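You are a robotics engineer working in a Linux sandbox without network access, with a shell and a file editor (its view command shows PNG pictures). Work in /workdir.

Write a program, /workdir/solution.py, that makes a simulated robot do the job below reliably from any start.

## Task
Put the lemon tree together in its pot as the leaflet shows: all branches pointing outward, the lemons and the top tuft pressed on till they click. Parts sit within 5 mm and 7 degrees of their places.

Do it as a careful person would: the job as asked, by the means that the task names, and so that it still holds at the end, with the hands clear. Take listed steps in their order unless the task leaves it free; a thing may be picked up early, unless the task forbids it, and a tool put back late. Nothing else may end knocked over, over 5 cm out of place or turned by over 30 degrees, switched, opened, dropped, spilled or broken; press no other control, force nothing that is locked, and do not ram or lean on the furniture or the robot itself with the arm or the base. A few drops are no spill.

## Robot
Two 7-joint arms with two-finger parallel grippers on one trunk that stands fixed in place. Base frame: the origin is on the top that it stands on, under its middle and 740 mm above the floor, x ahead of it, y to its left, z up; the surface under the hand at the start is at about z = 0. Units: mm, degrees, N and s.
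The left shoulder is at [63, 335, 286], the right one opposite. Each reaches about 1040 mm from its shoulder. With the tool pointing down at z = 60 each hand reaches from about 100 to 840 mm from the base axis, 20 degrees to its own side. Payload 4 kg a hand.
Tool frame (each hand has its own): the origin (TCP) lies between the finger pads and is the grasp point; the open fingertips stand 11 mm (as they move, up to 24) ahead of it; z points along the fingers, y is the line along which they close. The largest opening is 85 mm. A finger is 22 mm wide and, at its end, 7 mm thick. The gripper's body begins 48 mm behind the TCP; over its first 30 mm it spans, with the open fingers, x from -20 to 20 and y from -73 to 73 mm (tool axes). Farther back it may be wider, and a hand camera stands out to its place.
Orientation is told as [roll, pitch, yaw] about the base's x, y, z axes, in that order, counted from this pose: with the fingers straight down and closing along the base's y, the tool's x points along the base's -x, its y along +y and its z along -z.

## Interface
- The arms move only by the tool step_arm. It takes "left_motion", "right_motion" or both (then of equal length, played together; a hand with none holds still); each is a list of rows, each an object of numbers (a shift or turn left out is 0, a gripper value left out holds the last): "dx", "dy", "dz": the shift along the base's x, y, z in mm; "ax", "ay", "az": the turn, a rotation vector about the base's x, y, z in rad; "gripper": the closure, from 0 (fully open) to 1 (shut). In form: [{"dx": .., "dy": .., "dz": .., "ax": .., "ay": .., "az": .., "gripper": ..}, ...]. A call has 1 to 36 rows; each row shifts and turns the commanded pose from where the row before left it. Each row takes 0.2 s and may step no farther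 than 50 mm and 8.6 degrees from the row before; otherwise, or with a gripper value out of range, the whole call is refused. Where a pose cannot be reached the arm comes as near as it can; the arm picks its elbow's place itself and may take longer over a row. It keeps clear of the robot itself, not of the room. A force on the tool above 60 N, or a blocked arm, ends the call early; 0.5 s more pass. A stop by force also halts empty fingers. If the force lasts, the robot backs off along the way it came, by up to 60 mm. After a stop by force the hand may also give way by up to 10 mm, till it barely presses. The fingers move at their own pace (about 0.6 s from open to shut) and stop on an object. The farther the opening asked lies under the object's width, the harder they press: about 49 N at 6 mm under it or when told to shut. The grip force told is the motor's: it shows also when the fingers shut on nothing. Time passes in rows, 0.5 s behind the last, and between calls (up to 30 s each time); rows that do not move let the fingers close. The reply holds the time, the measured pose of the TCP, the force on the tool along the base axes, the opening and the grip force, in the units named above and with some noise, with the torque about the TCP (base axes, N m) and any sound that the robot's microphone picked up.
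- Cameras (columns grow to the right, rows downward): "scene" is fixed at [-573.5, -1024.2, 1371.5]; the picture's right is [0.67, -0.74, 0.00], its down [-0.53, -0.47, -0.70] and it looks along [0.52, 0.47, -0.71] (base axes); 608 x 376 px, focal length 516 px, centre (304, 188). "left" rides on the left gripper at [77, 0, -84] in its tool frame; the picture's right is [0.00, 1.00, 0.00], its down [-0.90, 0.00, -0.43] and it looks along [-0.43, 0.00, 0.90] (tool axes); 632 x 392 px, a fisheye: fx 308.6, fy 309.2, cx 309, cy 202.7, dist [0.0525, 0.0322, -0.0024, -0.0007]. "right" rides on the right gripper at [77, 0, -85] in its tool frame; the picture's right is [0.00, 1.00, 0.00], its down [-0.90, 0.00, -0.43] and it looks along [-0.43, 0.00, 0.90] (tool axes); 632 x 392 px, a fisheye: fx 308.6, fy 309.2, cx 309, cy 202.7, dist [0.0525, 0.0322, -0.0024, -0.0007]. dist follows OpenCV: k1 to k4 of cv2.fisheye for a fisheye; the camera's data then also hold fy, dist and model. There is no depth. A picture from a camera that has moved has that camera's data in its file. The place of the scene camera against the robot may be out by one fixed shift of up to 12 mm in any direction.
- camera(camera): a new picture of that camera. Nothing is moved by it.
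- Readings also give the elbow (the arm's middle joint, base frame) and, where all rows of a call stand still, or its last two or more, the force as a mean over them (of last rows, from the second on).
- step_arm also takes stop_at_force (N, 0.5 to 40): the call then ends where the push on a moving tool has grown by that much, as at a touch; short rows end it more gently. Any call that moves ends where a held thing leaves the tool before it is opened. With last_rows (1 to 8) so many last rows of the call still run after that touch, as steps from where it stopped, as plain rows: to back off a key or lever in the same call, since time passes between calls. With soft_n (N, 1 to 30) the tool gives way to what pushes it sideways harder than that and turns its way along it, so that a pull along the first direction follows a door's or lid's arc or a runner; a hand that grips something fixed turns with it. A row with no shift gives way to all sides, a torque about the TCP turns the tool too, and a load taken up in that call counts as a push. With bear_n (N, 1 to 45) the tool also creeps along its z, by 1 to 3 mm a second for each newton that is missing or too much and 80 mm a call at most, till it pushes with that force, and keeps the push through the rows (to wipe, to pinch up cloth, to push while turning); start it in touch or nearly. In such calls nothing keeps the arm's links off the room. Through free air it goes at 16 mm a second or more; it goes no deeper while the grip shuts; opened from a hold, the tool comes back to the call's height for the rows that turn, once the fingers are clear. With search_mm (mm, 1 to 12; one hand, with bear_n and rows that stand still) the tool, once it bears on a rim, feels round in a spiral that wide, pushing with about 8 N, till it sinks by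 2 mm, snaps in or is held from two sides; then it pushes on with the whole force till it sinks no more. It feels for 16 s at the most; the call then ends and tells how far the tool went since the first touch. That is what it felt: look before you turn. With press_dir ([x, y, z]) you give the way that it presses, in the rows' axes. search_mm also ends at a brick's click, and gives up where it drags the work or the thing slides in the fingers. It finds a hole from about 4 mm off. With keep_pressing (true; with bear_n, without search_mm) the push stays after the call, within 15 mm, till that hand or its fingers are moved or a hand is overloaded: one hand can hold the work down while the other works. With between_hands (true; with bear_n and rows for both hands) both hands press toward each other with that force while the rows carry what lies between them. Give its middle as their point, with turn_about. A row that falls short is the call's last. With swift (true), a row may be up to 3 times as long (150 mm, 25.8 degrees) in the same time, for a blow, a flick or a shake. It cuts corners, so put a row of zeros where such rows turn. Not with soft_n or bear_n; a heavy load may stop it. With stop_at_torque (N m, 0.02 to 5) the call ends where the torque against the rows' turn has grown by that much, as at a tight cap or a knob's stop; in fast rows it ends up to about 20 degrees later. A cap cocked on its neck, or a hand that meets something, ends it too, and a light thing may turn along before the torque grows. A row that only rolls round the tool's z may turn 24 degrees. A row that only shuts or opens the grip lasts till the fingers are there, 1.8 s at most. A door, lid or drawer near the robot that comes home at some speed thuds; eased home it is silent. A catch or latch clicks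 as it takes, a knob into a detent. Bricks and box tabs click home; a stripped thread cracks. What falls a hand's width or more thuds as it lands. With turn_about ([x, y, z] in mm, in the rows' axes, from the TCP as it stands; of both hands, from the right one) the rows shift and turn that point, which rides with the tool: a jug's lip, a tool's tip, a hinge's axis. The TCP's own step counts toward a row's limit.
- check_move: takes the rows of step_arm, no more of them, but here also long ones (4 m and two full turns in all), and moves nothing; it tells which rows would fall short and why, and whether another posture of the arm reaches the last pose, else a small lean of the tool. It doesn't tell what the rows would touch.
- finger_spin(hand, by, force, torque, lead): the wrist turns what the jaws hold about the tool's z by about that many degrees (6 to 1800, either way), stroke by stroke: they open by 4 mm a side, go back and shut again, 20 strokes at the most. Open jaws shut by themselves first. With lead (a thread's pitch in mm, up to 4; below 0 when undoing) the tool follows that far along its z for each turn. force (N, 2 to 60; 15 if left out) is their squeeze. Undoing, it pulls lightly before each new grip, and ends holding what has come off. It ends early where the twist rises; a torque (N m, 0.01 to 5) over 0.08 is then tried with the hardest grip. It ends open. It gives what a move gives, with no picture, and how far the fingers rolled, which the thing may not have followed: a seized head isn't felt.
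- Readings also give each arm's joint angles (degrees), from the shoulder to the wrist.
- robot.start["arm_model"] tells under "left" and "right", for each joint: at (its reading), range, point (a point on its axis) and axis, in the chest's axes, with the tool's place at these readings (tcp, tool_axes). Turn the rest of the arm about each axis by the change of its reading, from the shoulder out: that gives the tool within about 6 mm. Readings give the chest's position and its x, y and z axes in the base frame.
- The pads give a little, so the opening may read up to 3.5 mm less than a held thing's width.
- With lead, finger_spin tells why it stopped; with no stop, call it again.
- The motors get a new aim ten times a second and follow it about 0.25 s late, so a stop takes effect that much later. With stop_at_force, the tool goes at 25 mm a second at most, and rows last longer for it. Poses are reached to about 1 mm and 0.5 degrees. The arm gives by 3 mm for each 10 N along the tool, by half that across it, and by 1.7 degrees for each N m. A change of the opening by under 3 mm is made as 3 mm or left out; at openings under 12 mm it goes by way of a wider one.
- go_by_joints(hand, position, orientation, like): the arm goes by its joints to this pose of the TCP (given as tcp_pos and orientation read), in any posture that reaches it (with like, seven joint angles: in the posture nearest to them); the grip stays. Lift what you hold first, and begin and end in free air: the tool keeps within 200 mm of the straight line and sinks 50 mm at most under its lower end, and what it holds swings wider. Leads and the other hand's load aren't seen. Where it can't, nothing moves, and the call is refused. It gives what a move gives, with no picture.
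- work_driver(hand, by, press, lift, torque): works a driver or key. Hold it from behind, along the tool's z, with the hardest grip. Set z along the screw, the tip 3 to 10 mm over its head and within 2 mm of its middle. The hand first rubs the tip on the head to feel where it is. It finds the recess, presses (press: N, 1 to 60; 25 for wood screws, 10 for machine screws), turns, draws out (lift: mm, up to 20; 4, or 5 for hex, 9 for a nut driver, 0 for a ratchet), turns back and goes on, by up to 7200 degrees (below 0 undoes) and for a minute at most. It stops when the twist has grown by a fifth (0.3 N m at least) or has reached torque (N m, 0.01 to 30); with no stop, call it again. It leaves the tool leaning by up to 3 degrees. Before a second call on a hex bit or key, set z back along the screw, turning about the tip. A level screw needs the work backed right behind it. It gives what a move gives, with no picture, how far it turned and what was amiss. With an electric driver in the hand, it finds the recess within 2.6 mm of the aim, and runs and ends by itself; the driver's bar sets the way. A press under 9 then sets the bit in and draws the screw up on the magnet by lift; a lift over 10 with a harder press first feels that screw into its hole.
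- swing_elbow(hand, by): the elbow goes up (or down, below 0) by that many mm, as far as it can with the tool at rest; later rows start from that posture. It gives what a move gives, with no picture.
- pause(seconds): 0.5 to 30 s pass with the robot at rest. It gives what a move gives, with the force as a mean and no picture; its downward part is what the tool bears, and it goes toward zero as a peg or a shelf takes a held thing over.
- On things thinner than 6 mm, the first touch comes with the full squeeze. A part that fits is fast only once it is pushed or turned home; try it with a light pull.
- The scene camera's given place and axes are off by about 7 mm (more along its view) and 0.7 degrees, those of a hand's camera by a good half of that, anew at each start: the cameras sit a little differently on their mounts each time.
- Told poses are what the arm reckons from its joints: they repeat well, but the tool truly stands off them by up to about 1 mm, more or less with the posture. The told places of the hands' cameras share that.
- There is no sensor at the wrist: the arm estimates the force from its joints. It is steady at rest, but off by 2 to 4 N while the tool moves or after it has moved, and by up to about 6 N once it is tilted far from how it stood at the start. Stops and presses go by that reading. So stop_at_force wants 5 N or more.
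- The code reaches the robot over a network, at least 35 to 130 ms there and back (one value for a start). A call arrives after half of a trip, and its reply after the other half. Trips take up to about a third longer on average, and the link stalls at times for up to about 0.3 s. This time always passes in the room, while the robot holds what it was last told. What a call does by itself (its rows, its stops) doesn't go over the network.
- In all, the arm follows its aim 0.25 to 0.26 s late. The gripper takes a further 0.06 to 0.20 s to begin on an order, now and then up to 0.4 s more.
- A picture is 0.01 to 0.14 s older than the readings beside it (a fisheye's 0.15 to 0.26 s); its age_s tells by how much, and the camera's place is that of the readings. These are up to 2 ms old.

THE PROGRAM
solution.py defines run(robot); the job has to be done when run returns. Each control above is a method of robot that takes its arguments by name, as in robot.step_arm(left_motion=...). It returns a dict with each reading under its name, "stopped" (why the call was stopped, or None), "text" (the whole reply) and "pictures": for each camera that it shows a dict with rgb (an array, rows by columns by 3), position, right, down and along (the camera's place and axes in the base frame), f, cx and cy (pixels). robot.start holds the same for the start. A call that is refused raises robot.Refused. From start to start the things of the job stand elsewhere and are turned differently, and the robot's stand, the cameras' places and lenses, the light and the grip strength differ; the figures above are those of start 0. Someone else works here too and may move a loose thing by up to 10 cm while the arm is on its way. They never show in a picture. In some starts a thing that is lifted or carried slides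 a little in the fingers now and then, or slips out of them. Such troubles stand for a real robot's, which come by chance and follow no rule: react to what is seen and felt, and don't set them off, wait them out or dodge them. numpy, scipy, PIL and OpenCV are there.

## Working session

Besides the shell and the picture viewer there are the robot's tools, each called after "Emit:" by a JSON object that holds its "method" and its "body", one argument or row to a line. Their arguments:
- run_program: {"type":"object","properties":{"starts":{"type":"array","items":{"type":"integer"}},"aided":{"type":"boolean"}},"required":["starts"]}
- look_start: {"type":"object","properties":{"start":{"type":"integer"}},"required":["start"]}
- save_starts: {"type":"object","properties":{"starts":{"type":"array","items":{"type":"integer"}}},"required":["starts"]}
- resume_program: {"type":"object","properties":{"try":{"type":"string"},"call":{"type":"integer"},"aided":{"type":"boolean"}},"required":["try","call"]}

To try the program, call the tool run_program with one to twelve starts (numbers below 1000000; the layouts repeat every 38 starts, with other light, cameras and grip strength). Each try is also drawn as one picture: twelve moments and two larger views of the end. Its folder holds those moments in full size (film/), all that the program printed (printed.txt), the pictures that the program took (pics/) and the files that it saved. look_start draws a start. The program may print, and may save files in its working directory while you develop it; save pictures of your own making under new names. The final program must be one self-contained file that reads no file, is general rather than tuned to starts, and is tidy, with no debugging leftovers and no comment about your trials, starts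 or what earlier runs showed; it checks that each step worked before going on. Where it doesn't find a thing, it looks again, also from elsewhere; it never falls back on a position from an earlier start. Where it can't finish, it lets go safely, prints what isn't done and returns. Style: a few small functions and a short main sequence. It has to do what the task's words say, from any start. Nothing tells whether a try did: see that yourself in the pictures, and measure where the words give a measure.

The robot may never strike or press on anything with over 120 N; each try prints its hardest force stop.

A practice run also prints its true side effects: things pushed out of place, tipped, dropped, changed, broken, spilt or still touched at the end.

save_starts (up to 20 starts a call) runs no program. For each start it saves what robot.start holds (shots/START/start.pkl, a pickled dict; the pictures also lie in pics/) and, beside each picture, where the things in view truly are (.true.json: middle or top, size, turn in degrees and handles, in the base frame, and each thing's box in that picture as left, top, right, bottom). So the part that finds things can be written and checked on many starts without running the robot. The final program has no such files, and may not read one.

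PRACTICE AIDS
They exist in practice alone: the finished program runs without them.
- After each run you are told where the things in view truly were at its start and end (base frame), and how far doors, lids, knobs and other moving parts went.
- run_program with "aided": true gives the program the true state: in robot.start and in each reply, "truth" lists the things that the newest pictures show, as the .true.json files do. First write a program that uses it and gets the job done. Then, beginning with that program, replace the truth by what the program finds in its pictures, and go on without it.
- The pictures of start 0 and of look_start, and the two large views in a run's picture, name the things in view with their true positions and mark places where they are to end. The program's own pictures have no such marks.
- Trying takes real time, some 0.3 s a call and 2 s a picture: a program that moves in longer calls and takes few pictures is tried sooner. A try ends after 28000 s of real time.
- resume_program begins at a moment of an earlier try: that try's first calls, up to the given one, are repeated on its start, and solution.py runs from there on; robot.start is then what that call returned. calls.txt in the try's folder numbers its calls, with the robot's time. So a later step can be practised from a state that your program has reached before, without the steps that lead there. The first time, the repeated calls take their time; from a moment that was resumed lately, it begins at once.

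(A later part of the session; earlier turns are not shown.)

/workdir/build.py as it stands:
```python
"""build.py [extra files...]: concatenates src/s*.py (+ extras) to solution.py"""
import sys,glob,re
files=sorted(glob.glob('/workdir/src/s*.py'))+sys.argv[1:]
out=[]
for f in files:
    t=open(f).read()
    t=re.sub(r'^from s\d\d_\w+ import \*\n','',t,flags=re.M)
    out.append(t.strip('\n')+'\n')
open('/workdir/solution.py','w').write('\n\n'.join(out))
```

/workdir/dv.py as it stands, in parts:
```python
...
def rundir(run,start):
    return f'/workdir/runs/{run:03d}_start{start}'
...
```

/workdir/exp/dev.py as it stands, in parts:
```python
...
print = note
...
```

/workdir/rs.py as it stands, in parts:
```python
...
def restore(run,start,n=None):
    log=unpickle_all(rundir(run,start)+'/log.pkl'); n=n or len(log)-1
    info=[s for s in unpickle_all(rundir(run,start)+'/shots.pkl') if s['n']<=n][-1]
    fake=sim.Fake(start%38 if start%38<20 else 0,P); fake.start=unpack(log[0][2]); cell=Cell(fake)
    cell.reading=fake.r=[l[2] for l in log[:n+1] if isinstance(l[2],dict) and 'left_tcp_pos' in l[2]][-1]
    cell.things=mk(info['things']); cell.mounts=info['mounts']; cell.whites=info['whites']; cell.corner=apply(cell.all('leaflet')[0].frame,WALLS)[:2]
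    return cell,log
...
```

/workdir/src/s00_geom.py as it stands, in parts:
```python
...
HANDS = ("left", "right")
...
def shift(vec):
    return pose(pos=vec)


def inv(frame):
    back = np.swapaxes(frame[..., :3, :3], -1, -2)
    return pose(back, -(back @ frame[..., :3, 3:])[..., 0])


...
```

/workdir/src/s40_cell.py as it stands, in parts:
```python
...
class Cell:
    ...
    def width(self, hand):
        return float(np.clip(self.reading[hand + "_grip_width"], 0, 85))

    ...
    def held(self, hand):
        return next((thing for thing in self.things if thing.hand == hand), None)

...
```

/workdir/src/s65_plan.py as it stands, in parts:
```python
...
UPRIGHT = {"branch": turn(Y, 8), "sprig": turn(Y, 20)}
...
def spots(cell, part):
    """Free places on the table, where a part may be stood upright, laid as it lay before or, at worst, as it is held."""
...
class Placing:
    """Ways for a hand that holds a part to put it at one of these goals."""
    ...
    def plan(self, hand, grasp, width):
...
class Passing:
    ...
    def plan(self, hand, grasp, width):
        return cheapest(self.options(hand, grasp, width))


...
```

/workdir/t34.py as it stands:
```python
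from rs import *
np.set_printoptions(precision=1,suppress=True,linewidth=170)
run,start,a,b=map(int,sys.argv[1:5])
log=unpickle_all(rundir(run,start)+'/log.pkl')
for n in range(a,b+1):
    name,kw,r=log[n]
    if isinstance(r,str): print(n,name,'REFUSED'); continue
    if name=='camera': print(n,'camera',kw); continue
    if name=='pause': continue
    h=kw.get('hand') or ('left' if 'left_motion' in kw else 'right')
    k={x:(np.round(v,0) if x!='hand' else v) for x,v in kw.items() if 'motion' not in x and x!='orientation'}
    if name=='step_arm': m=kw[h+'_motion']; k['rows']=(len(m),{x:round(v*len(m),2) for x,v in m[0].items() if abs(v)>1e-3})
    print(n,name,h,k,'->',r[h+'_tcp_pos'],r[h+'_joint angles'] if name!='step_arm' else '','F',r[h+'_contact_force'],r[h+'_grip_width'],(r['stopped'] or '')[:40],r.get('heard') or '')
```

View /workdir/v/a.png

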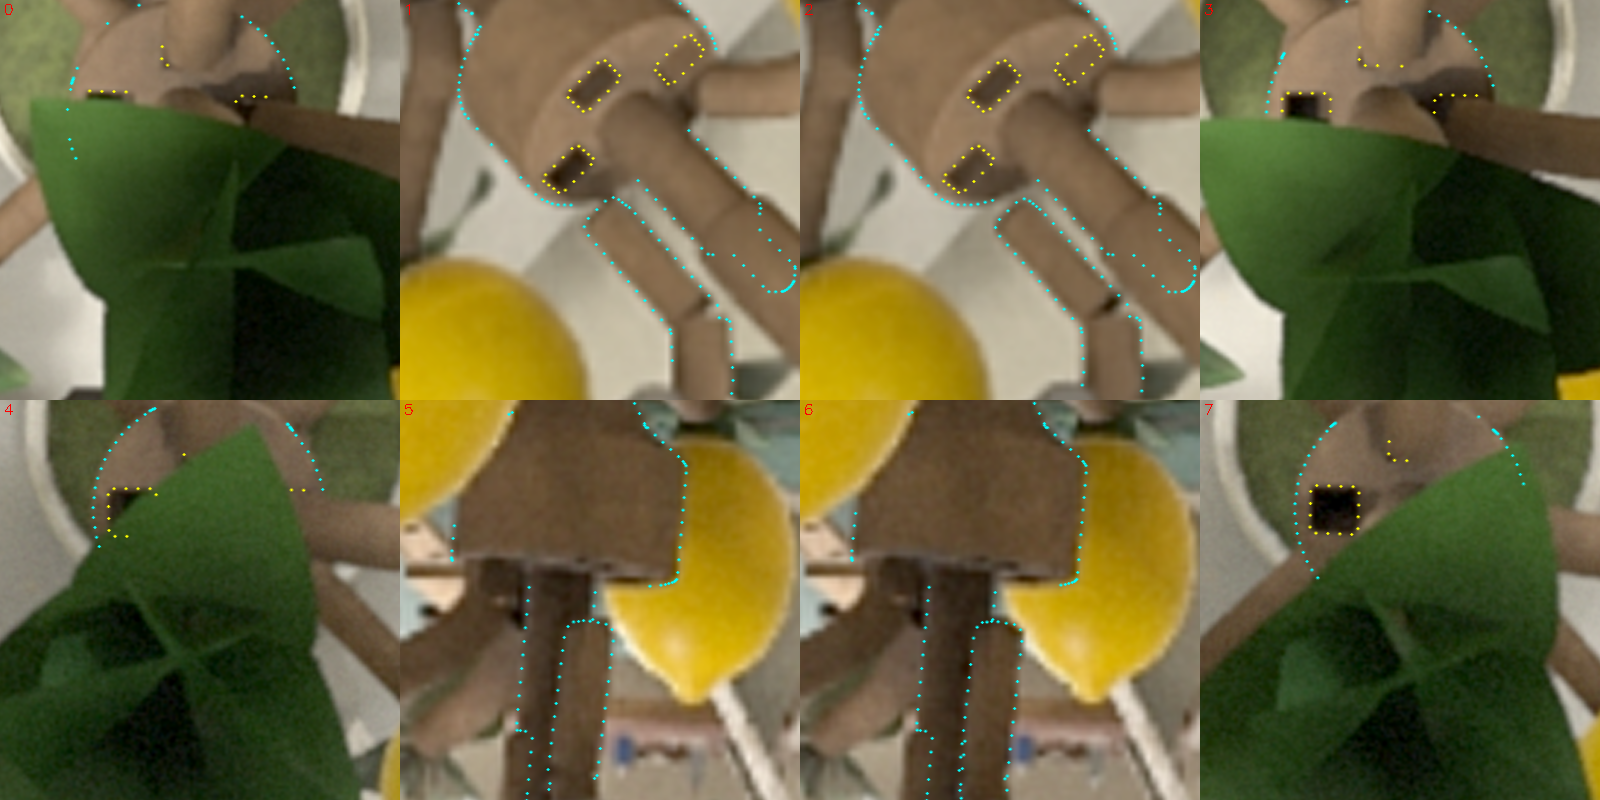

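```bash
cd /workdir && export OMP_NUM_THREADS=1 OPENBLAS_NUM_THREADS=1 && cat > t45.py <<'E'
from rs import *
for start in (6,9,11):
    notes=open(rundir(11,start)+'/notes.txt').read().split('\n')
    ns=[int(l.split()[0][1:]) for l in notes if '-- put down' in l]
    for n in ns[:1]+ns[-1:]:
        cell,log=restore(11,start,n)
        hand=next((h for h in HANDS if cell.held(h)),None)
        if not hand: print(start,n,'nothing held'); continue
        part=cell.held(hand); part.lay=shift([300,0,0])@UPRIGHT['sprig']
        t=time.time(); G=spots(cell,part); pl=Placing(cell,part,G,0.3).plan(hand,inv(part.frame),cell.width(hand))
        print(start,n,part.kind,len(G),pl and (round(pl.cost,1),pl.goal.cost,pl.goal.frame[:3,3].round(),np.degrees(np.arccos(pl.goal.frame[2,2])).round()),round(time.time()-t,1))
E
python3 t45.py; cat t1[0-6].py | grep -n "survey\|get_to_know" | head; free -m
```

```text
6 176 sprig 180 (np.float64(13.8), np.float64(13.643955966943944), array([285., 462.,  47.]), np.float64(125.0)) 0.1
6 176 sprig 180 (np.float64(13.8), np.float64(13.643955966943944), array([285., 462.,  47.]), np.float64(125.0)) 0.1
9 1013 sprig 180 (np.float64(13.6), np.float64(13.613764175002844), array([ 316., -276.,   25.]), np.float64(91.0)) 0.1
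9 1013 sprig 180 (np.float64(13.6), np.float64(13.613764175002844), array([ 316., -276.,   25.]), np.float64(91.0)) 0.1
11 1021 sprig 180 (np.float64(12.6), np.float64(12.450093025233983), array([316., 237., 111.]), np.float64(122.0)) 0.1
11 1021 sprig 180 (np.float64(12.6), np.float64(12.450093025233983), array([316., 237., 111.]), np.float64(122.0)) 0.1
               total        used        free      shared  buff/cache   available
Mem:            3984         420        3264          13         530        3563
Swap:              0           0           0
```

```bash
cd /workdir && python3 build.py exp/devlog.py exp/dev.py && python3 -c "import solution" && du -sh runs && df -h /workdir | tail -1
```

```text
2.0G	runs
/dev/vda        252G  3.5G   78G   5% /
```

Emit:
{"method": "run_program", "body": {
  "starts": [39,41,4,43,6,83,8,13],
  "aided": true
}}

```text
start 39: the program ran to its end; ended at 1557 s after 917 calls; force stops 0; side effects: none; picture: runs/012_start39/film.png
truly, at the start (base frame, mm): painted pot middle [309.0, -52.0, 40.0], turned 22.0 degrees; thick trunk middle [252.0, -566.0, 17.0], turned -115.0 degrees; thin trunk middle [193.0, -96.0, 21.0], turned -108.0 degrees; long branch middle [127.0, 186.0, 20.0], turned -124.0 degrees; blossom sprig middle [259.0, -404.0, 20.0], turned -86.0 degrees; long branch middle [337.0, 243.0, 37.0], turned 90.0 degrees; blossom sprig middle [177.0, -268.0, 20.0], turned -26.0 degrees; long branch middle [423.0, 243.0, 37.0], turned 90.0 degrees; blossom sprig middle [520.0, -429.0, 45.0], turned -95.0 degrees; long branch middle [509.0, 243.0, 37.0], turned 90.0 degrees; blossom sprig middle [437.0, -608.0, 20.0], turned -9.0 degrees; imitation lemon middle [251.0, 90.0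, 61.0], turned -90.0 degrees; imitation lemon middle [337.0, 90.0, 61.0], turned -90.0 degrees; imitation lemon middle [423.0, 90.0, 61.0], turned -90.0 degrees; imitation lemon middle [509.0, 90.0, 61.0], turned -90.0 degrees; leaf tuft middle [599.0, -291.0, 72.0], turned -95.0 degrees
truly, at the end (base frame, mm): painted pot middle [309.0, -52.0, 40.0], turned 22.0 degrees; thick trunk middle [309.0, -51.0, 96.0], turned -158.0 degrees; thin trunk middle [309.0, -51.0, 198.0], turned 22.0 degrees; long branch middle [337.0, -122.0, 159.0], turned -68.0 degrees; blossom sprig middle [332.0, 4.0, 235.0], turned 67.0 degrees; long branch middle [281.0, 19.0, 159.0], turned 112.0 degrees; blossom sprig middle [286.0, -106.0, 235.0], turned -113.0 degrees; long branch middle [239.0, -80.0, 159.0], turned -158.0 degrees; blossom sprig middle [254.0, -28.0, 235.0], turned 157.0 degrees; long branch middle [379.0, -23.0, 159.0], turned 22.0 degrees; blossom sprig middle [364.0, -74.0, 235.0], turned -23.0 degrees; imitation lemon middle [227.0, -85.0, 205.0], turned -179.0 degrees; imitation lemon middle [391.0, -18.0, 205.0], turned 57.0 degrees; imitation lemon middle [342.0, -133.0, 205.0], turned -135.0 degrees; imitation lemon middle [276.0, 30.0, 205.0], turned -151.0 degrees; leaf tuft middle [304.0, -50.0, 292.0], turned -8.0 degrees
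[917 t=1557 r=2061 c=297] The tree is put together.

start 41: the program ran to its end; ended at 1702 s after 1001 calls; force stops 0; side effects: none; picture: runs/012_start41/film.png
truly, at the start (base frame, mm): painted pot middle [417.0, 8.0, 40.0], turned 49.0 degrees; thick trunk middle [686.0, -343.0, 17.0], turned -126.0 degrees; thin trunk middle [238.0, -155.0, 21.0], turned -42.0 degrees; long branch middle [224.0, 332.0, 20.0], turned 75.0 degrees; blossom sprig middle [234.0, -218.0, 27.0], turned -138.0 degrees; long branch middle [225.0, 15.0, 20.0], turned -148.0 degrees; blossom sprig middle [178.0, -284.0, 20.0], turned -104.0 degrees; long branch middle [418.0, 354.0, 37.0], turned 96.0 degrees; blossom sprig middle [432.0, -408.0, 36.0], turned 89.0 degrees; long branch middle [504.0, 362.0, 37.0], turned 96.0 degrees; blossom sprig middle [559.0, -144.0, 20.0], turned 87.0 degrees; imitation lemon middle [262.0, 185.0, 61.0], turned -84.0 degrees; imitation lemon middle [347.0, 193.0, 61.0], turned -84.0 degrees; imitation lemon middle [433.0, 202.0, 61.0], turned -84.0 degrees; imitation lemon middle [518.0, 210.0, 61.0], turned -84.0 degrees; leaf tuft middle [544.0, -253.0, 72.0], turned -80.0 degrees
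truly, at the end (base frame, mm): painted pot middle [417.0, 8.0, 40.0], turned 49.0 degrees; thick trunk middle [417.0, 8.0, 96.0], turned 49.0 degrees; thin trunk middle [417.0, 8.0, 198.0], turned 49.0 degrees; long branch middle [474.0, -42.0, 159.0], turned -41.0 degrees; blossom sprig middle [358.0, 4.0, 235.0], turned -176.0 degrees; long branch middle [360.0, 58.0, 159.0], turned 139.0 degrees; blossom sprig middle [477.0, 12.0, 235.0], turned 4.0 degrees; long branch middle [367.0, -49.0, 159.0], turned -131.0 degrees; blossom sprig middle [421.0, -51.0, 235.0], turned -86.0 degrees; long branch middle [467.0, 65.0, 159.0], turned 49.0 degrees; blossom sprig middle [413.0, 67.0, 235.0], turned 94.0 degrees; imitation lemon middle [359.0, -58.0, 205.0], turned 169.0 degrees; imitation lemon middle [475.0, 74.0, 205.0], turned -39.0 degrees; imitation lemon middle [350.0, 66.0, 205.0], turned 158.0 degrees; imitation lemon middle [483.0, -50.0, 205.0], turned 37.0 degrees; leaf tuft middle [419.0, 3.0, 292.0], turned 107.0 degrees
[1001 t=1702 r=2284 c=377] The tree is put together.

start 4: the program ran to its end; ended at 1669 s after 953 calls; force stops 0; side effects: none; picture: runs/012_start4/film.png
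truly, at the start (base frame, mm): painted pot middle [441.0, -301.0, 40.0], turned 92.0 degrees; thick trunk middle [119.0, -450.0, 31.0], turned -125.0 degrees; thin trunk middle [594.0, -288.0, 21.0], turned 175.0 degrees; long branch middle [191.0, 161.0, 20.0], turned 86.0 degrees; blossom sprig middle [279.0, -655.0, 20.0], turned -153.0 degrees; long branch middle [330.0, 188.0, 37.0], turned 83.0 degrees; blossom sprig middle [267.0, -282.0, 20.0], turned -61.0 degrees; long branch middle [312.0, -128.0, 20.0], turned 175.0 degrees; blossom sprig middle [562.0, -480.0, 20.0], turned -47.0 degrees; long branch middle [501.0, 167.0, 37.0], turned 83.0 degrees; blossom sprig middle [392.0, -702.0, 20.0], turned 0.0 degrees; imitation lemon middle [226.0, 47.0, 61.0], turned -97.0 degrees; imitation lemon middle [311.0, 37.0, 61.0], turned -97.0 degrees; imitation lemon middle [397.0, 26.0, 61.0], turned -97.0 degrees; imitation lemon middle [482.0, 15.0, 61.0], turned -97.0 degrees; leaf tuft middle [427.0, -453.0, 72.0], turned -93.0 degrees
truly, at the end (base frame, mm): painted pot middle [441.0, -301.0, 40.0], turned 92.0 degrees; thick trunk middle [440.0, -301.0, 96.0], turned -88.0 degrees; thin trunk middle [440.0, -301.0, 198.0], turned 2.0 degrees; long branch middle [443.0, -377.0, 159.0], turned -88.0 degrees; blossom sprig middle [481.0, -257.0, 235.0], turned 47.0 degrees; long branch middle [516.0, -298.0, 159.0], turned 2.0 degrees; blossom sprig middle [397.0, -260.0, 235.0], turned 137.0 degrees; long branch middle [438.0, -226.0, 159.0], turned 92.0 degrees; blossom sprig middle [484.0, -341.0, 235.0], turned -43.0 degrees; long branch middle [365.0, -304.0, 159.0], turned -178.0 degrees; blossom sprig middle [400.0, -345.0, 235.0], turned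 -133.0 degrees; imitation lemon middle [352.0, -305.0, 205.0], turned -178.0 degrees; imitation lemon middle [444.0, -389.0, 205.0], turned -134.0 degrees; imitation lemon middle [528.0, -298.0, 205.0], turned 12.0 degrees; imitation lemon middle [437.0, -213.0, 205.0], turned -122.0 degrees; leaf tuft middle [438.0, -305.0, 292.0], turned 60.0 degrees
[953 t=1668 r=2181 c=307] The tree is put together.

start 43: the program ran to its end; ended at 1739 s after 1008 calls; force stops 0; side effects: none; picture: runs/012_start43/film.png
truly, at the start (base frame, mm): painted pot middle [357.0, -106.0, 40.0], turned -176.0 degrees; thick trunk middle [640.0, -290.0, 17.0], turned 159.0 degrees; thin trunk middle [518.0, -104.0, 21.0], turned 31.0 degrees; long branch middle [157.0, -86.0, 20.0], turned -52.0 degrees; blossom sprig middle [163.0, -440.0, 20.0], turned -3.0 degrees; long branch middle [314.0, 338.0, 20.0], turned 127.0 degrees; blossom sprig middle [188.0, -274.0, 20.0], turned -118.0 degrees; long branch middle [66.0, 196.0, 20.0], turned -55.0 degrees; blossom sprig middle [418.0, -536.0, 20.0], turned 159.0 degrees; long branch middle [515.0, 216.0, 37.0], turned 87.0 degrees; blossom sprig middle [654.0, -464.0, 20.0], turned 19.0 degrees; imitation lemon middle [250.0, 78.0, 61.0], turned -93.0 degrees; imitation lemon middle [336.0, 73.0, 61.0], turned -93.0 degrees; imitation lemon middle [421.0, 69.0, 61.0], turned -93.0 degrees; imitation lemon middle [507.0, 64.0, 61.0], turned -93.0 degrees; leaf tuft middle [562.0, -281.0, 72.0], turned -90.0 degrees
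truly, at the end (base frame, mm): painted pot middle [357.0, -106.0, 40.0], turned -176.0 degrees; thick trunk middle [357.0, -106.0, 96.0], turned -86.0 degrees; thin trunk middle [357.0, -106.0, 198.0], turned 5.0 degrees; long branch middle [352.0, -31.0, 159.0], turned 94.0 degrees; blossom sprig middle [402.0, -145.0, 235.0], turned -40.0 degrees; long branch middle [282.0, -112.0, 159.0], turned -176.0 degrees; blossom sprig middle [319.0, -152.0, 235.0], turned -130.0 degrees; long branch middle [433.0, -101.0, 159.0], turned 4.0 degrees; blossom sprig middle [312.0, -68.0, 235.0], turned 140.0 degrees; long branch middle [363.0, -182.0, 159.0], turned -86.0 degrees; blossom sprig middle [396.0, -61.0, 235.0], turned 50.0 degrees; imitation lemon middle [364.0, -194.0, 205.0], turned 53.0 degrees; imitation lemon middle [445.0, -100.0, 205.0], turned -49.0 degrees; imitation lemon middle [269.0, -112.0, 205.0], turned -66.0 degrees; imitation lemon middle [351.0, -18.0, 205.0], turned -31.0 degrees; leaf tuft middle [353.0, -109.0, 292.0], turned 34.0 degrees
[1008 t=1739 r=2301 c=362] The tree is put together.

start 6: the program ran to its end; ended at 2095 s after 1243 calls; force stops 0; side effects: none; picture: runs/012_start6/film.png
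truly, at the start (base frame, mm): painted pot middle [374.0, -125.0, 40.0], turned -76.0 degrees; thick trunk middle [503.0, -541.0, 17.0], turned 25.0 degrees; thin trunk middle [159.0, -426.0, 21.0], turned 11.0 degrees; long branch middle [199.0, 212.0, 30.0], turned -41.0 degrees; blossom sprig middle [300.0, -512.0, 20.0], turned -12.0 degrees; long branch middle [337.0, 243.0, 37.0], turned 90.0 degrees; blossom sprig middle [194.0, -247.0, 20.0], turned -150.0 degrees; long branch middle [212.0, -5.0, 20.0], turned -176.0 degrees; blossom sprig middle [537.0, -240.0, 20.0], turned 111.0 degrees; long branch middle [466.0, 341.0, 20.0], turned 73.0 degrees; blossom sprig middle [376.0, -266.0, 18.0], turned -112.0 degrees; imitation lemon middle [251.0, 90.0, 61.0], turned -90.0 degrees; imitation lemon middle [337.0, 90.0, 61.0], turned -90.0 degrees; imitation lemon middle [423.0, 90.0, 61.0], turned -90.0 degrees; imitation lemon middle [509.0, 90.0, 61.0], turned -90.0 degrees; leaf tuft middle [490.0, -345.0, 72.0], turned -90.0 degrees
truly, at the end (base frame, mm): painted pot middle [374.0, -125.0, 40.0], turned -76.0 degrees; thick trunk middle [374.0, -125.0, 96.0], turned -166.0 degrees; thin trunk middle [377.0, -126.0, 198.0], turned -166.0 degrees; long branch middle [393.0, -198.0, 159.0], turned -76.0 degrees; blossom sprig middle [429.0, -157.0, 233.0], turned -31.0 degrees; long branch middle [356.0, -51.0, 159.0], turned 104.0 degrees; blossom sprig middle [409.0, -76.0, 235.0], turned 59.0 degrees; long branch middle [301.0, -143.0, 159.0], turned -166.0 degrees; blossom sprig middle [347.0, -178.0, 235.0], turned -121.0 degrees; long branch middle [448.0, -106.0, 159.0], turned 14.0 degrees; blossom sprig middle [473.0, 384.0, 18.0], turned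 -83.0 degrees; imitation lemon middle [353.0, -39.0, 205.0], turned 91.0 degrees; imitation lemon middle [460.0, -104.0, 205.0], turned 147.0 degrees; imitation lemon middle [289.0, -146.0, 205.0], turned -48.0 degrees; imitation lemon middle [396.0, -210.0, 205.0], turned 163.0 degrees; leaf tuft middle [382.0, -123.0, 292.0], turned -107.0 degrees
[1243 t=2095 r=2728 c=367] Not done: 1 sprig not on.

start 83: the program ran to its end; ended at 1622 s after 950 calls; force stops 0; side effects: none; picture: runs/012_start83/film.png
truly, at the start (base frame, mm): painted pot middle [353.0, 224.0, 40.0], turned 106.0 degrees; thick trunk middle [519.0, -7.0, 17.0], turned -142.0 degrees; thin trunk middle [560.0, 157.0, 21.0], turned 159.0 degrees; long branch middle [176.0, 225.0, 20.0], turned -17.0 degrees; blossom sprig middle [349.0, 48.0, 20.0], turned 25.0 degrees; long branch middle [295.0, 571.0, 37.0], turned 101.0 degrees; blossom sprig middle [419.0, -229.0, 45.0], turned -92.0 degrees; long branch middle [379.0, 587.0, 37.0], turned 101.0 degrees; blossom sprig middle [287.0, -190.0, 20.0], turned -69.0 degrees; long branch middle [464.0, 603.0, 37.0], turned 101.0 degrees; blossom sprig middle [518.0, -203.0, 37.0], turned 81.0 degrees; imitation lemon middle [238.0, 406.0, 61.0], turned -79.0 degrees; imitation lemon middle [323.0, 421.0, 61.0], turned -79.0 degrees; imitation lemon middle [407.0, 437.0, 61.0], turned -79.0 degrees; imitation lemon middle [492.0, 453.0, 61.0], turned -79.0 degrees; leaf tuft middle [577.0, -90.0, 72.0], turned -92.0 degrees
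truly, at the end (base frame, mm): painted pot middle [353.0, 224.0, 40.0], turned 106.0 degrees; thick trunk middle [353.0, 224.0, 96.0], turned 106.0 degrees; thin trunk middle [353.0, 224.0, 198.0], turned -164.0 degrees; long branch middle [373.0, 152.0, 159.0], turned -74.0 degrees; blossom sprig middle [383.0, 276.0, 235.0], turned 61.0 degrees; long branch middle [426.0, 245.0, 159.0], turned 16.0 degrees; blossom sprig middle [301.0, 253.0, 235.0], turned 151.0 degrees; long branch middle [280.0, 204.0, 159.0], turned -164.0 degrees; blossom sprig middle [405.0, 195.0, 235.0], turned -29.0 degrees; long branch middle [333.0, 297.0, 159.0], turned 106.0 degrees; blossom sprig middle [324.0, 172.0, 235.0], turned -119.0 degrees; imitation lemon middle [377.0, 139.0, 205.0], turned 151.0 degrees; imitation lemon middle [268.0, 201.0, 205.0], turned -100.0 degrees; imitation lemon middle [329.0, 309.0, 205.0], turned 160.0 degrees; imitation lemon middle [438.0, 248.0, 205.0], turned -56.0 degrees; leaf tuft middle [359.0, 226.0, 292.0], turned -165.0 degrees
[950 t=1622 r=2275 c=342] The tree is put together.

start 8: the program ran to its end; ended at 2010 s after 1178 calls; force stops 0; side effects: none; picture: runs/012_start8/film.png
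truly, at the start (base frame, mm): painted pot middle [541.0, -147.0, 40.0], turned 1.0 degrees; thick trunk middle [382.0, -471.0, 18.0], turned 73.0 degrees; thin trunk middle [254.0, -587.0, 21.0], turned -94.0 degrees; long branch middle [265.0, 340.0, 20.0], turned 7.0 degrees; blossom sprig middle [210.0, -503.0, 20.0], turned 179.0 degrees; long branch middle [335.0, -156.0, 20.0], turned -45.0 degrees; blossom sprig middle [544.0, -335.0, 20.0], turned 26.0 degrees; long branch middle [397.0, 237.0, 37.0], turned 90.0 degrees; blossom sprig middle [333.0, -465.0, 45.0], turned -96.0 degrees; long branch middle [483.0, 237.0, 37.0], turned 90.0 degrees; blossom sprig middle [495.0, -451.0, 20.0], turned 12.0 degrees; imitation lemon middle [226.0, 84.0, 61.0], turned -90.0 degrees; imitation lemon middle [312.0, 84.0, 61.0], turned -90.0 degrees; imitation lemon middle [398.0, 85.0, 61.0], turned -90.0 degrees; imitation lemon middle [484.0, 85.0, 61.0], turned -90.0 degrees; leaf tuft middle [414.0, -328.0, 72.0], turned -96.0 degrees
truly, at the end (base frame, mm): painted pot middle [541.0, -147.0, 40.0], turned 1.0 degrees; thick trunk middle [541.0, -147.0, 96.0], turned -179.0 degrees; thin trunk middle [541.0, -147.0, 198.0], turned 91.0 degrees; long branch middle [542.0, -222.0, 159.0], turned -89.0 degrees; blossom sprig middle [584.0, -189.0, 235.0], turned -44.0 degrees; long branch middle [540.0, -71.0, 159.0], turned 91.0 degrees; blossom sprig middle [583.0, -105.0, 235.0], turned 46.0 degrees; long branch middle [617.0, -146.0, 159.0], turned 1.0 degrees; blossom sprig middle [500.0, -190.0, 235.0], turned -134.0 degrees; long branch middle [466.0, -148.0, 159.0], turned -179.0 degrees; blossom sprig middle [499.0, -106.0, 235.0], turned 136.0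 degrees; imitation lemon middle [453.0, -148.0, 205.0], turned -56.0 degrees; imitation lemon middle [542.0, -235.0, 205.0], turned 152.0 degrees; imitation lemon middle [630.0, -146.0, 205.0], turned 149.0 degrees; imitation lemon middle [540.0, -59.0, 205.0], turned -7.0 degrees; leaf tuft middle [537.0, -144.0, 292.0], turned -30.0 degrees
[1178 t=2010 r=2701 c=436] The tree is put together.

start 13: the program ran to its end; ended at 1637 s after 992 calls; force stops 0; side effects: none; picture: runs/012_start13/film.png
truly, at the start (base frame, mm): painted pot middle [312.0, 303.0, 40.0], turned 3.0 degrees; thick trunk middle [233.0, -125.0, 18.0], turned -75.0 degrees; thin trunk middle [464.0, 263.0, 21.0], turned -57.0 degrees; long branch middle [15.0, 560.0, 20.0], turned 127.0 degrees; blossom sprig middle [371.0, -197.0, 20.0], turned 67.0 degrees; long branch middle [291.0, 638.0, 37.0], turned 94.0 degrees; blossom sprig middle [371.0, 139.0, 27.0], turned 13.0 degrees; long branch middle [377.0, 644.0, 37.0], turned 94.0 degrees; blossom sprig middle [126.0, 140.0, 20.0], turned 67.0 degrees; long branch middle [462.0, 651.0, 37.0], turned 94.0 degrees; blossom sprig middle [636.0, -160.0, 20.0], turned 53.0 degrees; imitation lemon middle [217.0, 479.0, 61.0], turned -86.0 degrees; imitation lemon middle [303.0, 486.0, 61.0], turned -86.0 degrees; imitation lemon middle [388.0, 492.0, 61.0], turned -86.0 degrees; imitation lemon middle [474.0, 499.0, 61.0], turned -86.0 degrees; leaf tuft middle [506.0, 34.0, 72.0], turned -84.0 degrees
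truly, at the end (base frame, mm): painted pot middle [312.0, 303.0, 40.0], turned 3.0 degrees; thick trunk middle [311.0, 303.0, 96.0], turned -87.0 degrees; thin trunk middle [311.0, 303.0, 198.0], turned 3.0 degrees; long branch middle [387.0, 306.0, 159.0], turned 3.0 degrees; blossom sprig middle [351.0, 347.0, 235.0], turned 48.0 degrees; long branch middle [308.0, 378.0, 159.0], turned 93.0 degrees; blossom sprig middle [355.0, 263.0, 235.0], turned -42.0 degrees; long branch middle [236.0, 299.0, 159.0], turned -177.0 degrees; blossom sprig middle [272.0, 259.0, 235.0], turned -132.0 degrees; long branch middle [315.0, 227.0, 159.0], turned -87.0 degrees; blossom sprig middle [267.0, 342.0, 235.0], turned 138.0 degrees; imitation lemon middle [223.0, 298.0, 205.0], turned -146.0 degrees; imitation lemon middle [316.0, 214.0, 205.0], turned -56.0 degrees; imitation lemon middle [307.0, 391.0, 205.0], turned -165.0 degrees; imitation lemon middle [400.0, 307.0, 205.0], turned 25.0 degrees; leaf tuft middle [306.0, 303.0, 292.0], turned 2.0 degrees
[992 t=1637 r=2196 c=283] The tree is put together.
```

```bash
cd /workdir && cat > nt.sh <<'E'
#!/bin/bash
# nt.sh RUN START : notes without routine lines
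grep -vE '^\S+ \S+ \S+ \S+ +fit' runs/$(printf %03d $1)_start$2/notes.txt | grep -vE "inspected|aimed|lowered|== fetch|sits True|REFUSED|pressed True|-- mount| held " | uniq -f4 | cut -c1-${3:-170}
E
chmod +x nt.sh; for s in 39 41 4 43 83 8 13; do echo "#### $s"; ./nt.sh 12 $s; done
```

```text
#### 39
[78 t=106 r=152 c=34] known; unseen []
[268 t=486 r=654 c=115]   NO OBSERVER
[589 t=1001 r=1439 c=206] Trying again, as no clear way for the left arm.
[902 t=1519 r=2021 c=284] == check
[917 t=1557 r=2061 c=297] The tree is put together.
#### 41
[77 t=101 r=198 c=36] known; unseen []
[162 t=265 r=386 c=73]   NO OBSERVER
[351 t=604 r=907 c=136] Trying again, as the lemon is not where it was.
[351 t=604 r=907 c=136] -- search near lemon [432. 201.  59.]
[366 t=629 r=943 c=142]  unseen []
[399 t=696 r=1068 c=172]   NO OBSERVER
[839 t=1420 r=1934 c=310] -- pass left 7.3
[986 t=1663 r=2248 c=364] == check
[1001 t=1702 r=2284 c=377] The tree is put together.
#### 4
[79 t=112 r=202 c=35] known; unseen []
[889 t=1551 r=2034 c=285] -- pass left 7.3
[941 t=1634 r=2147 c=295] == check
[953 t=1668 r=2181 c=307] The tree is put together.
#### 43
[78 t=101 r=164 c=36] known; unseen []
[272 t=465 r=627 c=112]   NO OBSERVER
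[412 t=714 r=1045 c=156] Trying again, as no clear way for the left arm.
[420 t=733 r=1076 c=163] Trying again, as the lemon is not where it was.
[420 t=733 r=1076 c=163] -- search near lemon [421.  67.  59.]
[438 t=768 r=1128 c=171]  unseen []
[463 t=817 r=1207 c=186]   NO OBSERVER
[876 t=1504 r=1991 c=304]   SEARCH ['the right tool went since the first touch: [0.5, -1.5, -0.3]']
[907 t=1555 r=2065 c=323] -- pass left 13.3
[939 t=1598 r=2122 c=331] -- pass right 7.3
[977 t=1675 r=2232 c=349]   NO OBSERVER
[992 t=1699 r=2265 c=350] == check
[1008 t=1739 r=2301 c=362] The tree is put together.
#### 83
[78 t=109 r=203 c=38] known; unseen []
[430 t=699 r=1086 c=139]   NO OBSERVER
[733 t=1239 r=1783 c=242]   SEARCH ['the left tool went since the first touch: [-0.1, -1.7, -0.8]']
[881 t=1501 r=2121 c=315] -- pass right 7.3
[936 t=1584 r=2238 c=327] == check
[950 t=1622 r=2275 c=342] The tree is put together.
#### 8
[80 t=108 r=201 c=36] known; unseen []
[695 t=1133 r=1594 c=212]   NO OBSERVER
[787 t=1313 r=1805 c=254] Trying again, as the sprig is not where it was.
[787 t=1313 r=1805 c=254] -- search near sprig [ 331. -466.   63.]
[803 t=1338 r=1824 c=256]  unseen []
[820 t=1392 r=1885 c=282] -- pass right 9.7
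[893 t=1540 r=2096 c=334] -- pass right 13.2
[918 t=1578 r=2144 c=341] -- pass left 7.2
[992 t=1719 r=2323 c=380] -- pass right 12.9
[1016 t=1756 r=2364 c=386] -- pass left 6.9
[1068 t=1842 r=2478 c=399] Trying again, as the sprig did not go in.
[1163 t=1972 r=2667 c=424] == check
[1178 t=2010 r=2701 c=436] The tree is put together.
#### 13
[80 t=111 r=203 c=37] known; unseen []
[828 t=1356 r=1843 c=227] -- pass right 6.3
[907 t=1478 r=1988 c=245] -- pass right 15.3
[926 t=1508 r=2030 c=249] -- pass left 9.4
[951 t=1558 r=2103 c=266]   NO OBSERVER
[975 t=1593 r=2155 c=269] == check
[992 t=1637 r=2196 c=283] The tree is put together.
```

```bash
cd /workdir && ./nt.sh 12 6 | head -30; grep -n "== fetch sprig" runs/012_start6/notes.txt
```

```text
[78 t=110 r=199 c=35] known; unseen []
[129 t=219 r=329 c=54] shut in [('sprig', array([ 365., -262.,   19.]))]
[152 t=273 r=375 c=57] -- put down left
[302 t=518 r=740 c=92] Trying again, as the branch does not show between the fingers.
[333 t=570 r=873 c=120]   NO OBSERVER
[342 t=609 r=954 c=122]   SEARCH ['the left tool went since the first touch: [0.8, -0.3, -3.3]']
[892 t=1507 r=2068 c=282] -- pass left 13.3
[917 t=1553 r=2132 c=295] -- pass right 7.3
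[995 t=1687 r=2297 c=320] -- pass left 8.3
[1011 t=1715 r=2328 c=322] Trying again, as the fingers did not get round the sprig.
[1011 t=1715 r=2329 c=323] -- pass left 8.3
[1023 t=1731 r=2347 c=325] Trying again, as the fingers did not get round the sprig.
[1023 t=1731 r=2348 c=326] -- pass left 8.3
[1038 t=1757 r=2375 c=328] Trying again, as the fingers did not get round the sprig.
[1038 t=1757 r=2376 c=330] -- pass left 8.3
[1050 t=1773 r=2394 c=331] Trying again, as the fingers did not get round the sprig.
[1050 t=1773 r=2395 c=332] -- pass left 8.3
[1065 t=1796 r=2420 c=334] Trying again, as the fingers did not get round the sprig.
[1065 t=1796 r=2421 c=335] -- pass left 8.3
[1077 t=1816 r=2443 c=336] Trying again, as the fingers did not get round the sprig.
[1077 t=1816 r=2443 c=336] -- put down left
[1085 t=1837 r=2464 c=337] -- search table
[1136 t=1912 r=2526 c=341]  unseen []
[1153 t=1946 r=2559 c=351] -- pass left 8.3
[1168 t=1974 r=2593 c=352] Trying again, as the fingers did not get round the sprig.
[1168 t=1974 r=2594 c=354] -- pass left 8.3
[1183 t=1994 r=2616 c=355] Trying again, as the fingers did not get round the sprig.
[1183 t=1994 r=2617 c=357] -- pass left 8.3
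[1197 t=2015 r=2642 c=359] Trying again, as the fingers did not get round the sprig.
[1197 t=2015 r=2643 c=360] -- pass left 8.3
223:[764 t=1261 r=1773 c=221] == fetch sprig
240:[817 t=1361 r=1879 c=239] == fetch sprig
258:[870 t=1450 r=1992 c=258] == fetch sprig
285:[973 t=1638 r=2250 c=307] == fetch sprig
313:[1136 t=1912 r=2526 c=341] == fetch sprig
```

```bash
cd /workdir && export OMP_NUM_THREADS=1 OPENBLAS_NUM_THREADS=1 && sed -n 258,300p runs/012_start6/notes.txt | cut -c1-190; python3 t34.py 12 6 995 1012 | cut -c1-220
```

```text
[870 t=1450 r=1992 c=258] == fetch sprig
[880 t=1478 r=2029 c=272]   fit148 measure sprig 2.2mm 0.5d ag=0.86/0.98
[880 t=1478 r=2029 c=272]  inspected sprig [ 191. -250.   33.] truth d=[ 0.1  1.6 -0.6] tilt 20/20
[886 t=1498 r=2053 c=279]   fit149 measure sprig 0.5mm 0.1d ag=0.87/0.98/0.97
[889 t=1503 r=2056 c=279]  held left cost 13.3 w 9.5->7.7 tool tilt 1 skew 0 grip 37.5
[892 t=1507 r=2061 c=279]   fit150 in hand 1.9mm 0.3d ag=0.92 0.92
[892 t=1507 r=2068 c=282] -- pass left 13.3
[896 t=1528 r=2101 c=290] REFUSED go_by_joints it found no way there; nothing moved
[897 t=1528 r=2101 c=290] REFUSED go_by_joints it found no way there; nothing moved
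[907 t=1542 r=2116 c=292]   fit151 in hand 1.1mm 0.9d ag=0.89 0.89/0.91
[910 t=1547 r=2121 c=292]  held right cost 13.3 w 7.8->7.7 tool tilt 91 skew 0 grip 37.5
[917 t=1553 r=2129 c=292]   fit152 in hand 0.8mm 1.3d ag=0.91 0.92/0.88
[917 t=1553 r=2132 c=295] -- pass right 7.3
[927 t=1574 r=2155 c=298]   fit153 in hand 1.7mm 1.1d ag=0.88 0.87/0.91
[930 t=1579 r=2160 c=298]  held left cost 7.3 w 9.5->7.7 tool tilt 113 skew 0 grip 37.4
[937 t=1585 r=2169 c=298]   fit154 in hand 2.6mm 1.3d ag=0.85 0.85/0.85
[937 t=1585 r=2169 c=298] -- mount left cost 0.2 tool tilt 10
[950 t=1613 r=2207 c=304]   fit155 follow_tree lemon 2.4mm 0.4d ag=1.00/0.38
[950 t=1613 r=2207 c=305]   fit156 in hand 1.8mm 1.0d ag=0.88 0.89/0.87
[950 t=1613 r=2208 c=305]   fit157 relate sprig 0.2mm 0.3d ag=0.89/0.87 thin trunk 1.7mm 0.8d ag=0.21/0.90
[958 t=1623 r=2224 c=306]   fit158 relate sprig 0.7mm 1.1d ag=0.00/0.74/0.58 thin trunk 0.9mm 0.5d ag=0.27/0.86/0.89
[958 t=1623 r=2225 c=306]  aimed off [-0.1  0.9 30.5] tilt 0.3 F [ 0.6  2.3 -1.1] w 7.7 truth d=[-0.8 -1.9 -0.1] tilt 3/4
[965 t=1630 r=2239 c=306]   fit159 relate sprig 1.2mm 1.6d ag=0.00/0.62 thin trunk 0.6mm 0.5d ag=0.12/0.85
[965 t=1630 r=2239 c=307]  lowered off [ 0.1 -1.7  0.6] tilt 0.8 F [1.  0.5 3.1] w 7.7 truth d=[-0.3 -2.1 -1.2] tilt 3/3
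[973 t=1638 r=2250 c=307]   fit160 follow_tree lemon 1.5mm 0.4d ag=1.00/0.50
[973 t=1638 r=2250 c=307]   fit161 relate sprig 1.4mm 2.0d ag=0.83/0.69 thin trunk 0.1mm 0.2d ag=0.00/0.86
[973 t=1638 r=2250 c=307]  sits True [-0.1 -1.1  0.7] 2.2d truth d=[-0.8 -1.8 -1.3] tilt 3/3
[973 t=1638 r=2250 c=307] == fetch sprig
[983 t=1661 r=2271 c=313]   fit162 measure sprig 1.6mm 0.8d ag=0.95/0.92
[983 t=1661 r=2271 c=314]  inspected sprig [519. 279.  20.] truth d=[-1.2  0.7 -2.4] tilt 91/91
[989 t=1679 r=2288 c=318]   fit163 measure sprig 0.4mm 0.3d ag=0.93/0.93/0.88
[992 t=1684 r=2291 c=318]  held left cost 15.9 w 7.8->6.8 tool tilt 2 skew 75 grip 36.9
[995 t=1687 r=2296 c=318]   fit164 in hand 9.4mm 9.2d ag=0.78 0.78
[995 t=1687 r=2297 c=320] -- pass left 8.3
[1004 t=1705 r=2318 c=322]   fit165 in hand 2.2mm 1.7d ag=0.78 0.76/0.84
[1011 t=1715 r=2328 c=322] Trying again, as the fingers did not get round the sprig.
[1011 t=1715 r=2329 c=323] -- pass left 8.3
[1018 t=1723 r=2340 c=325]   fit166 in hand 1.4mm 3.1d ag=0.74 0.73/0.76
[1023 t=1731 r=2347 c=325] Trying again, as the fingers did not get round the sprig.
[1023 t=1731 r=2348 c=326] -- pass left 8.3
[1033 t=1749 r=2367 c=328]   fit167 in hand 1.1mm 0.1d ag=0.80 0.75/0.93
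[1038 t=1757 r=2375 c=328] Trying again, as the fingers did not get round the sprig.
[1038 t=1757 r=2376 c=330] -- pass left 8.3
995 camera {'camera': 'left'}
996 go_by_joints left {'hand': 'left', 'position': array([541., -52., 418.]), 'like': array([ 15.,  31., -28.,  53.,  -3.,  78., 101.])} -> [541.1, -52.2, 417.6] [15.0, 31.5, -28.8, 53.0, -2.4, 78.1, 100.8] F [1.1, 1.1, 
997 go_by_joints left {'hand': 'left', 'position': array([ 414., -192.,  407.]), 'like': array([ 29.,  42., -20.,  44., -29.,  89.,  75.])} -> [414.5, -192.4, 406.5] [29.3, 42.0, -20.1, 43.5, -28.4, 88.4, 74.7] F [0.4, 1
998 step_arm right {'rows': (1, {'gripper': 0.7})} -> [280.6, -418.5, 439.4]  F [1.3, -0.1, -1.4] 25.5  
999 go_by_joints right {'hand': 'right', 'position': array([ 447., -379.,  508.]), 'like': array([-90.,  16., -59.,  84., -42.,  91.,   4.])} -> [447.1, -379.3, 508.4] [-88.9, 15.7, -56.4, 83.9, -43.3, 91.6, 4.8] F [-0.3
1000 go_by_joints right {'hand': 'right', 'position': array([ 404., -300.,  469.]), 'like': array([-88.,  13., -68.,  89., -35.,  92.,  -1.])} -> [403.5, -299.4, 468.9] [-86.2, 12.2, -64.4, 89.0, -36.3, 93.2, 0.1] F [0.7
1002 camera {'camera': 'left'}
1004 camera {'camera': 'right'}
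1005 step_arm right {'rows': (3, {'dx': 7.25, 'dy': 23.12, 'dz': -23.47, 'ax': 0.01, 'ay': 0.02, 'az': -0.01})} -> [411.2, -277.8, 445.9]  F [-1.2, -2.0, -0.3] 25.5  
1007 step_arm right {'rows': (1, {'dx': -0.25, 'dy': 1.12, 'dz': -0.67, 'ax': 0.0, 'ay': 0.01, 'az': 0.0})} -> [410.9, -277.5, 445.6]  F [-1.3, -3.1, 1.6] 25.5  
1008 step_arm right {'stop_at_force': np.int64(10), 'rows': (7, {'dx': 4.91, 'dy': 22.59, 'dz': -20.2})} -> [413.0, -270.1, 438.6]  F [-2.9, 1.2, -2.8] 25.5 stopped in row 5 (right hand): the force 
1009 step_arm right {'rows': (1, {'gripper': 0.7})} -> [412.9, -270.1, 438.7]  F [-2.9, 1.1, -2.9] 25.5  
1010 step_arm right {'stop_at_force': np.int64(10), 'rows': (7, {'dx': -5.04, 'dy': -21.82, 'dz': 19.96})} -> [409.4, -294.5, 459.2]  F [-0.4, 0.4, -1.5] 25.5  
1011 step_arm right {'rows': (3, {'dx': -5.73, 'dy': -15.61, 'dz': 16.09, 'ay': 0.0, 'az': 0.01})} -> [403.6, -309.5, 476.0]  F [1.5, 0.9, -1.1] 25.5  
1012 go_by_joints left {'hand': 'left', 'position': array([ 448., -173.,  346.]), 'like': array([ 31.,  36.,   0.,  69., -52.,  73., 102.])} -> [447.8, -173.2, 346.1] [29.4, 35.7, -2.8, 69.3, -49.9, 71.6, 101.4] F [0.3, 
```

```bash
cd /workdir && export OMP_NUM_THREADS=1 OPENBLAS_NUM_THREADS=1 && python3 vf.py 12 6 164 165 166 167 mm=75; cat t34.py; python3 t34.py 12 6 1005 1011 | cut -c1-520 | grep stopped
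```

```text
from rs import *
np.set_printoptions(precision=1,suppress=True,linewidth=170)
run,start,a,b=map(int,sys.argv[1:5])
log=unpickle_all(rundir(run,start)+'/log.pkl')
for n in range(a,b+1):
    name,kw,r=log[n]
    if isinstance(r,str): print(n,name,'REFUSED'); continue
    if name=='camera': print(n,'camera',kw); continue
    if name=='pause': continue
    h=kw.get('hand') or ('left' if 'left_motion' in kw else 'right')
    k={x:(np.round(v,0) if x!='hand' else v) for x,v in kw.items() if 'motion' not in x and x!='orientation'}
    if name=='step_arm': m=kw[h+'_motion']; k['rows']=(len(m),{x:round(v*len(m),2) for x,v in m[0].items() if abs(v)>1e-3})
    print(n,name,h,k,'->',r[h+'_tcp_pos'],r[h+'_joint angles'] if name!='step_arm' else '','F',r[h+'_contact_force'],r[h+'_grip_width'],(r['stopped'] or '')[:40],r.get('heard') or '')
1008 step_arm right {'stop_at_force': np.int64(10), 'rows': (7, {'dx': 4.91, 'dy': 22.59, 'dz': -20.2})} -> [413.0, -270.1, 438.6]  F [-2.9, 1.2, -2.8] 25.5 stopped in row 5 (right hand): the force 
```

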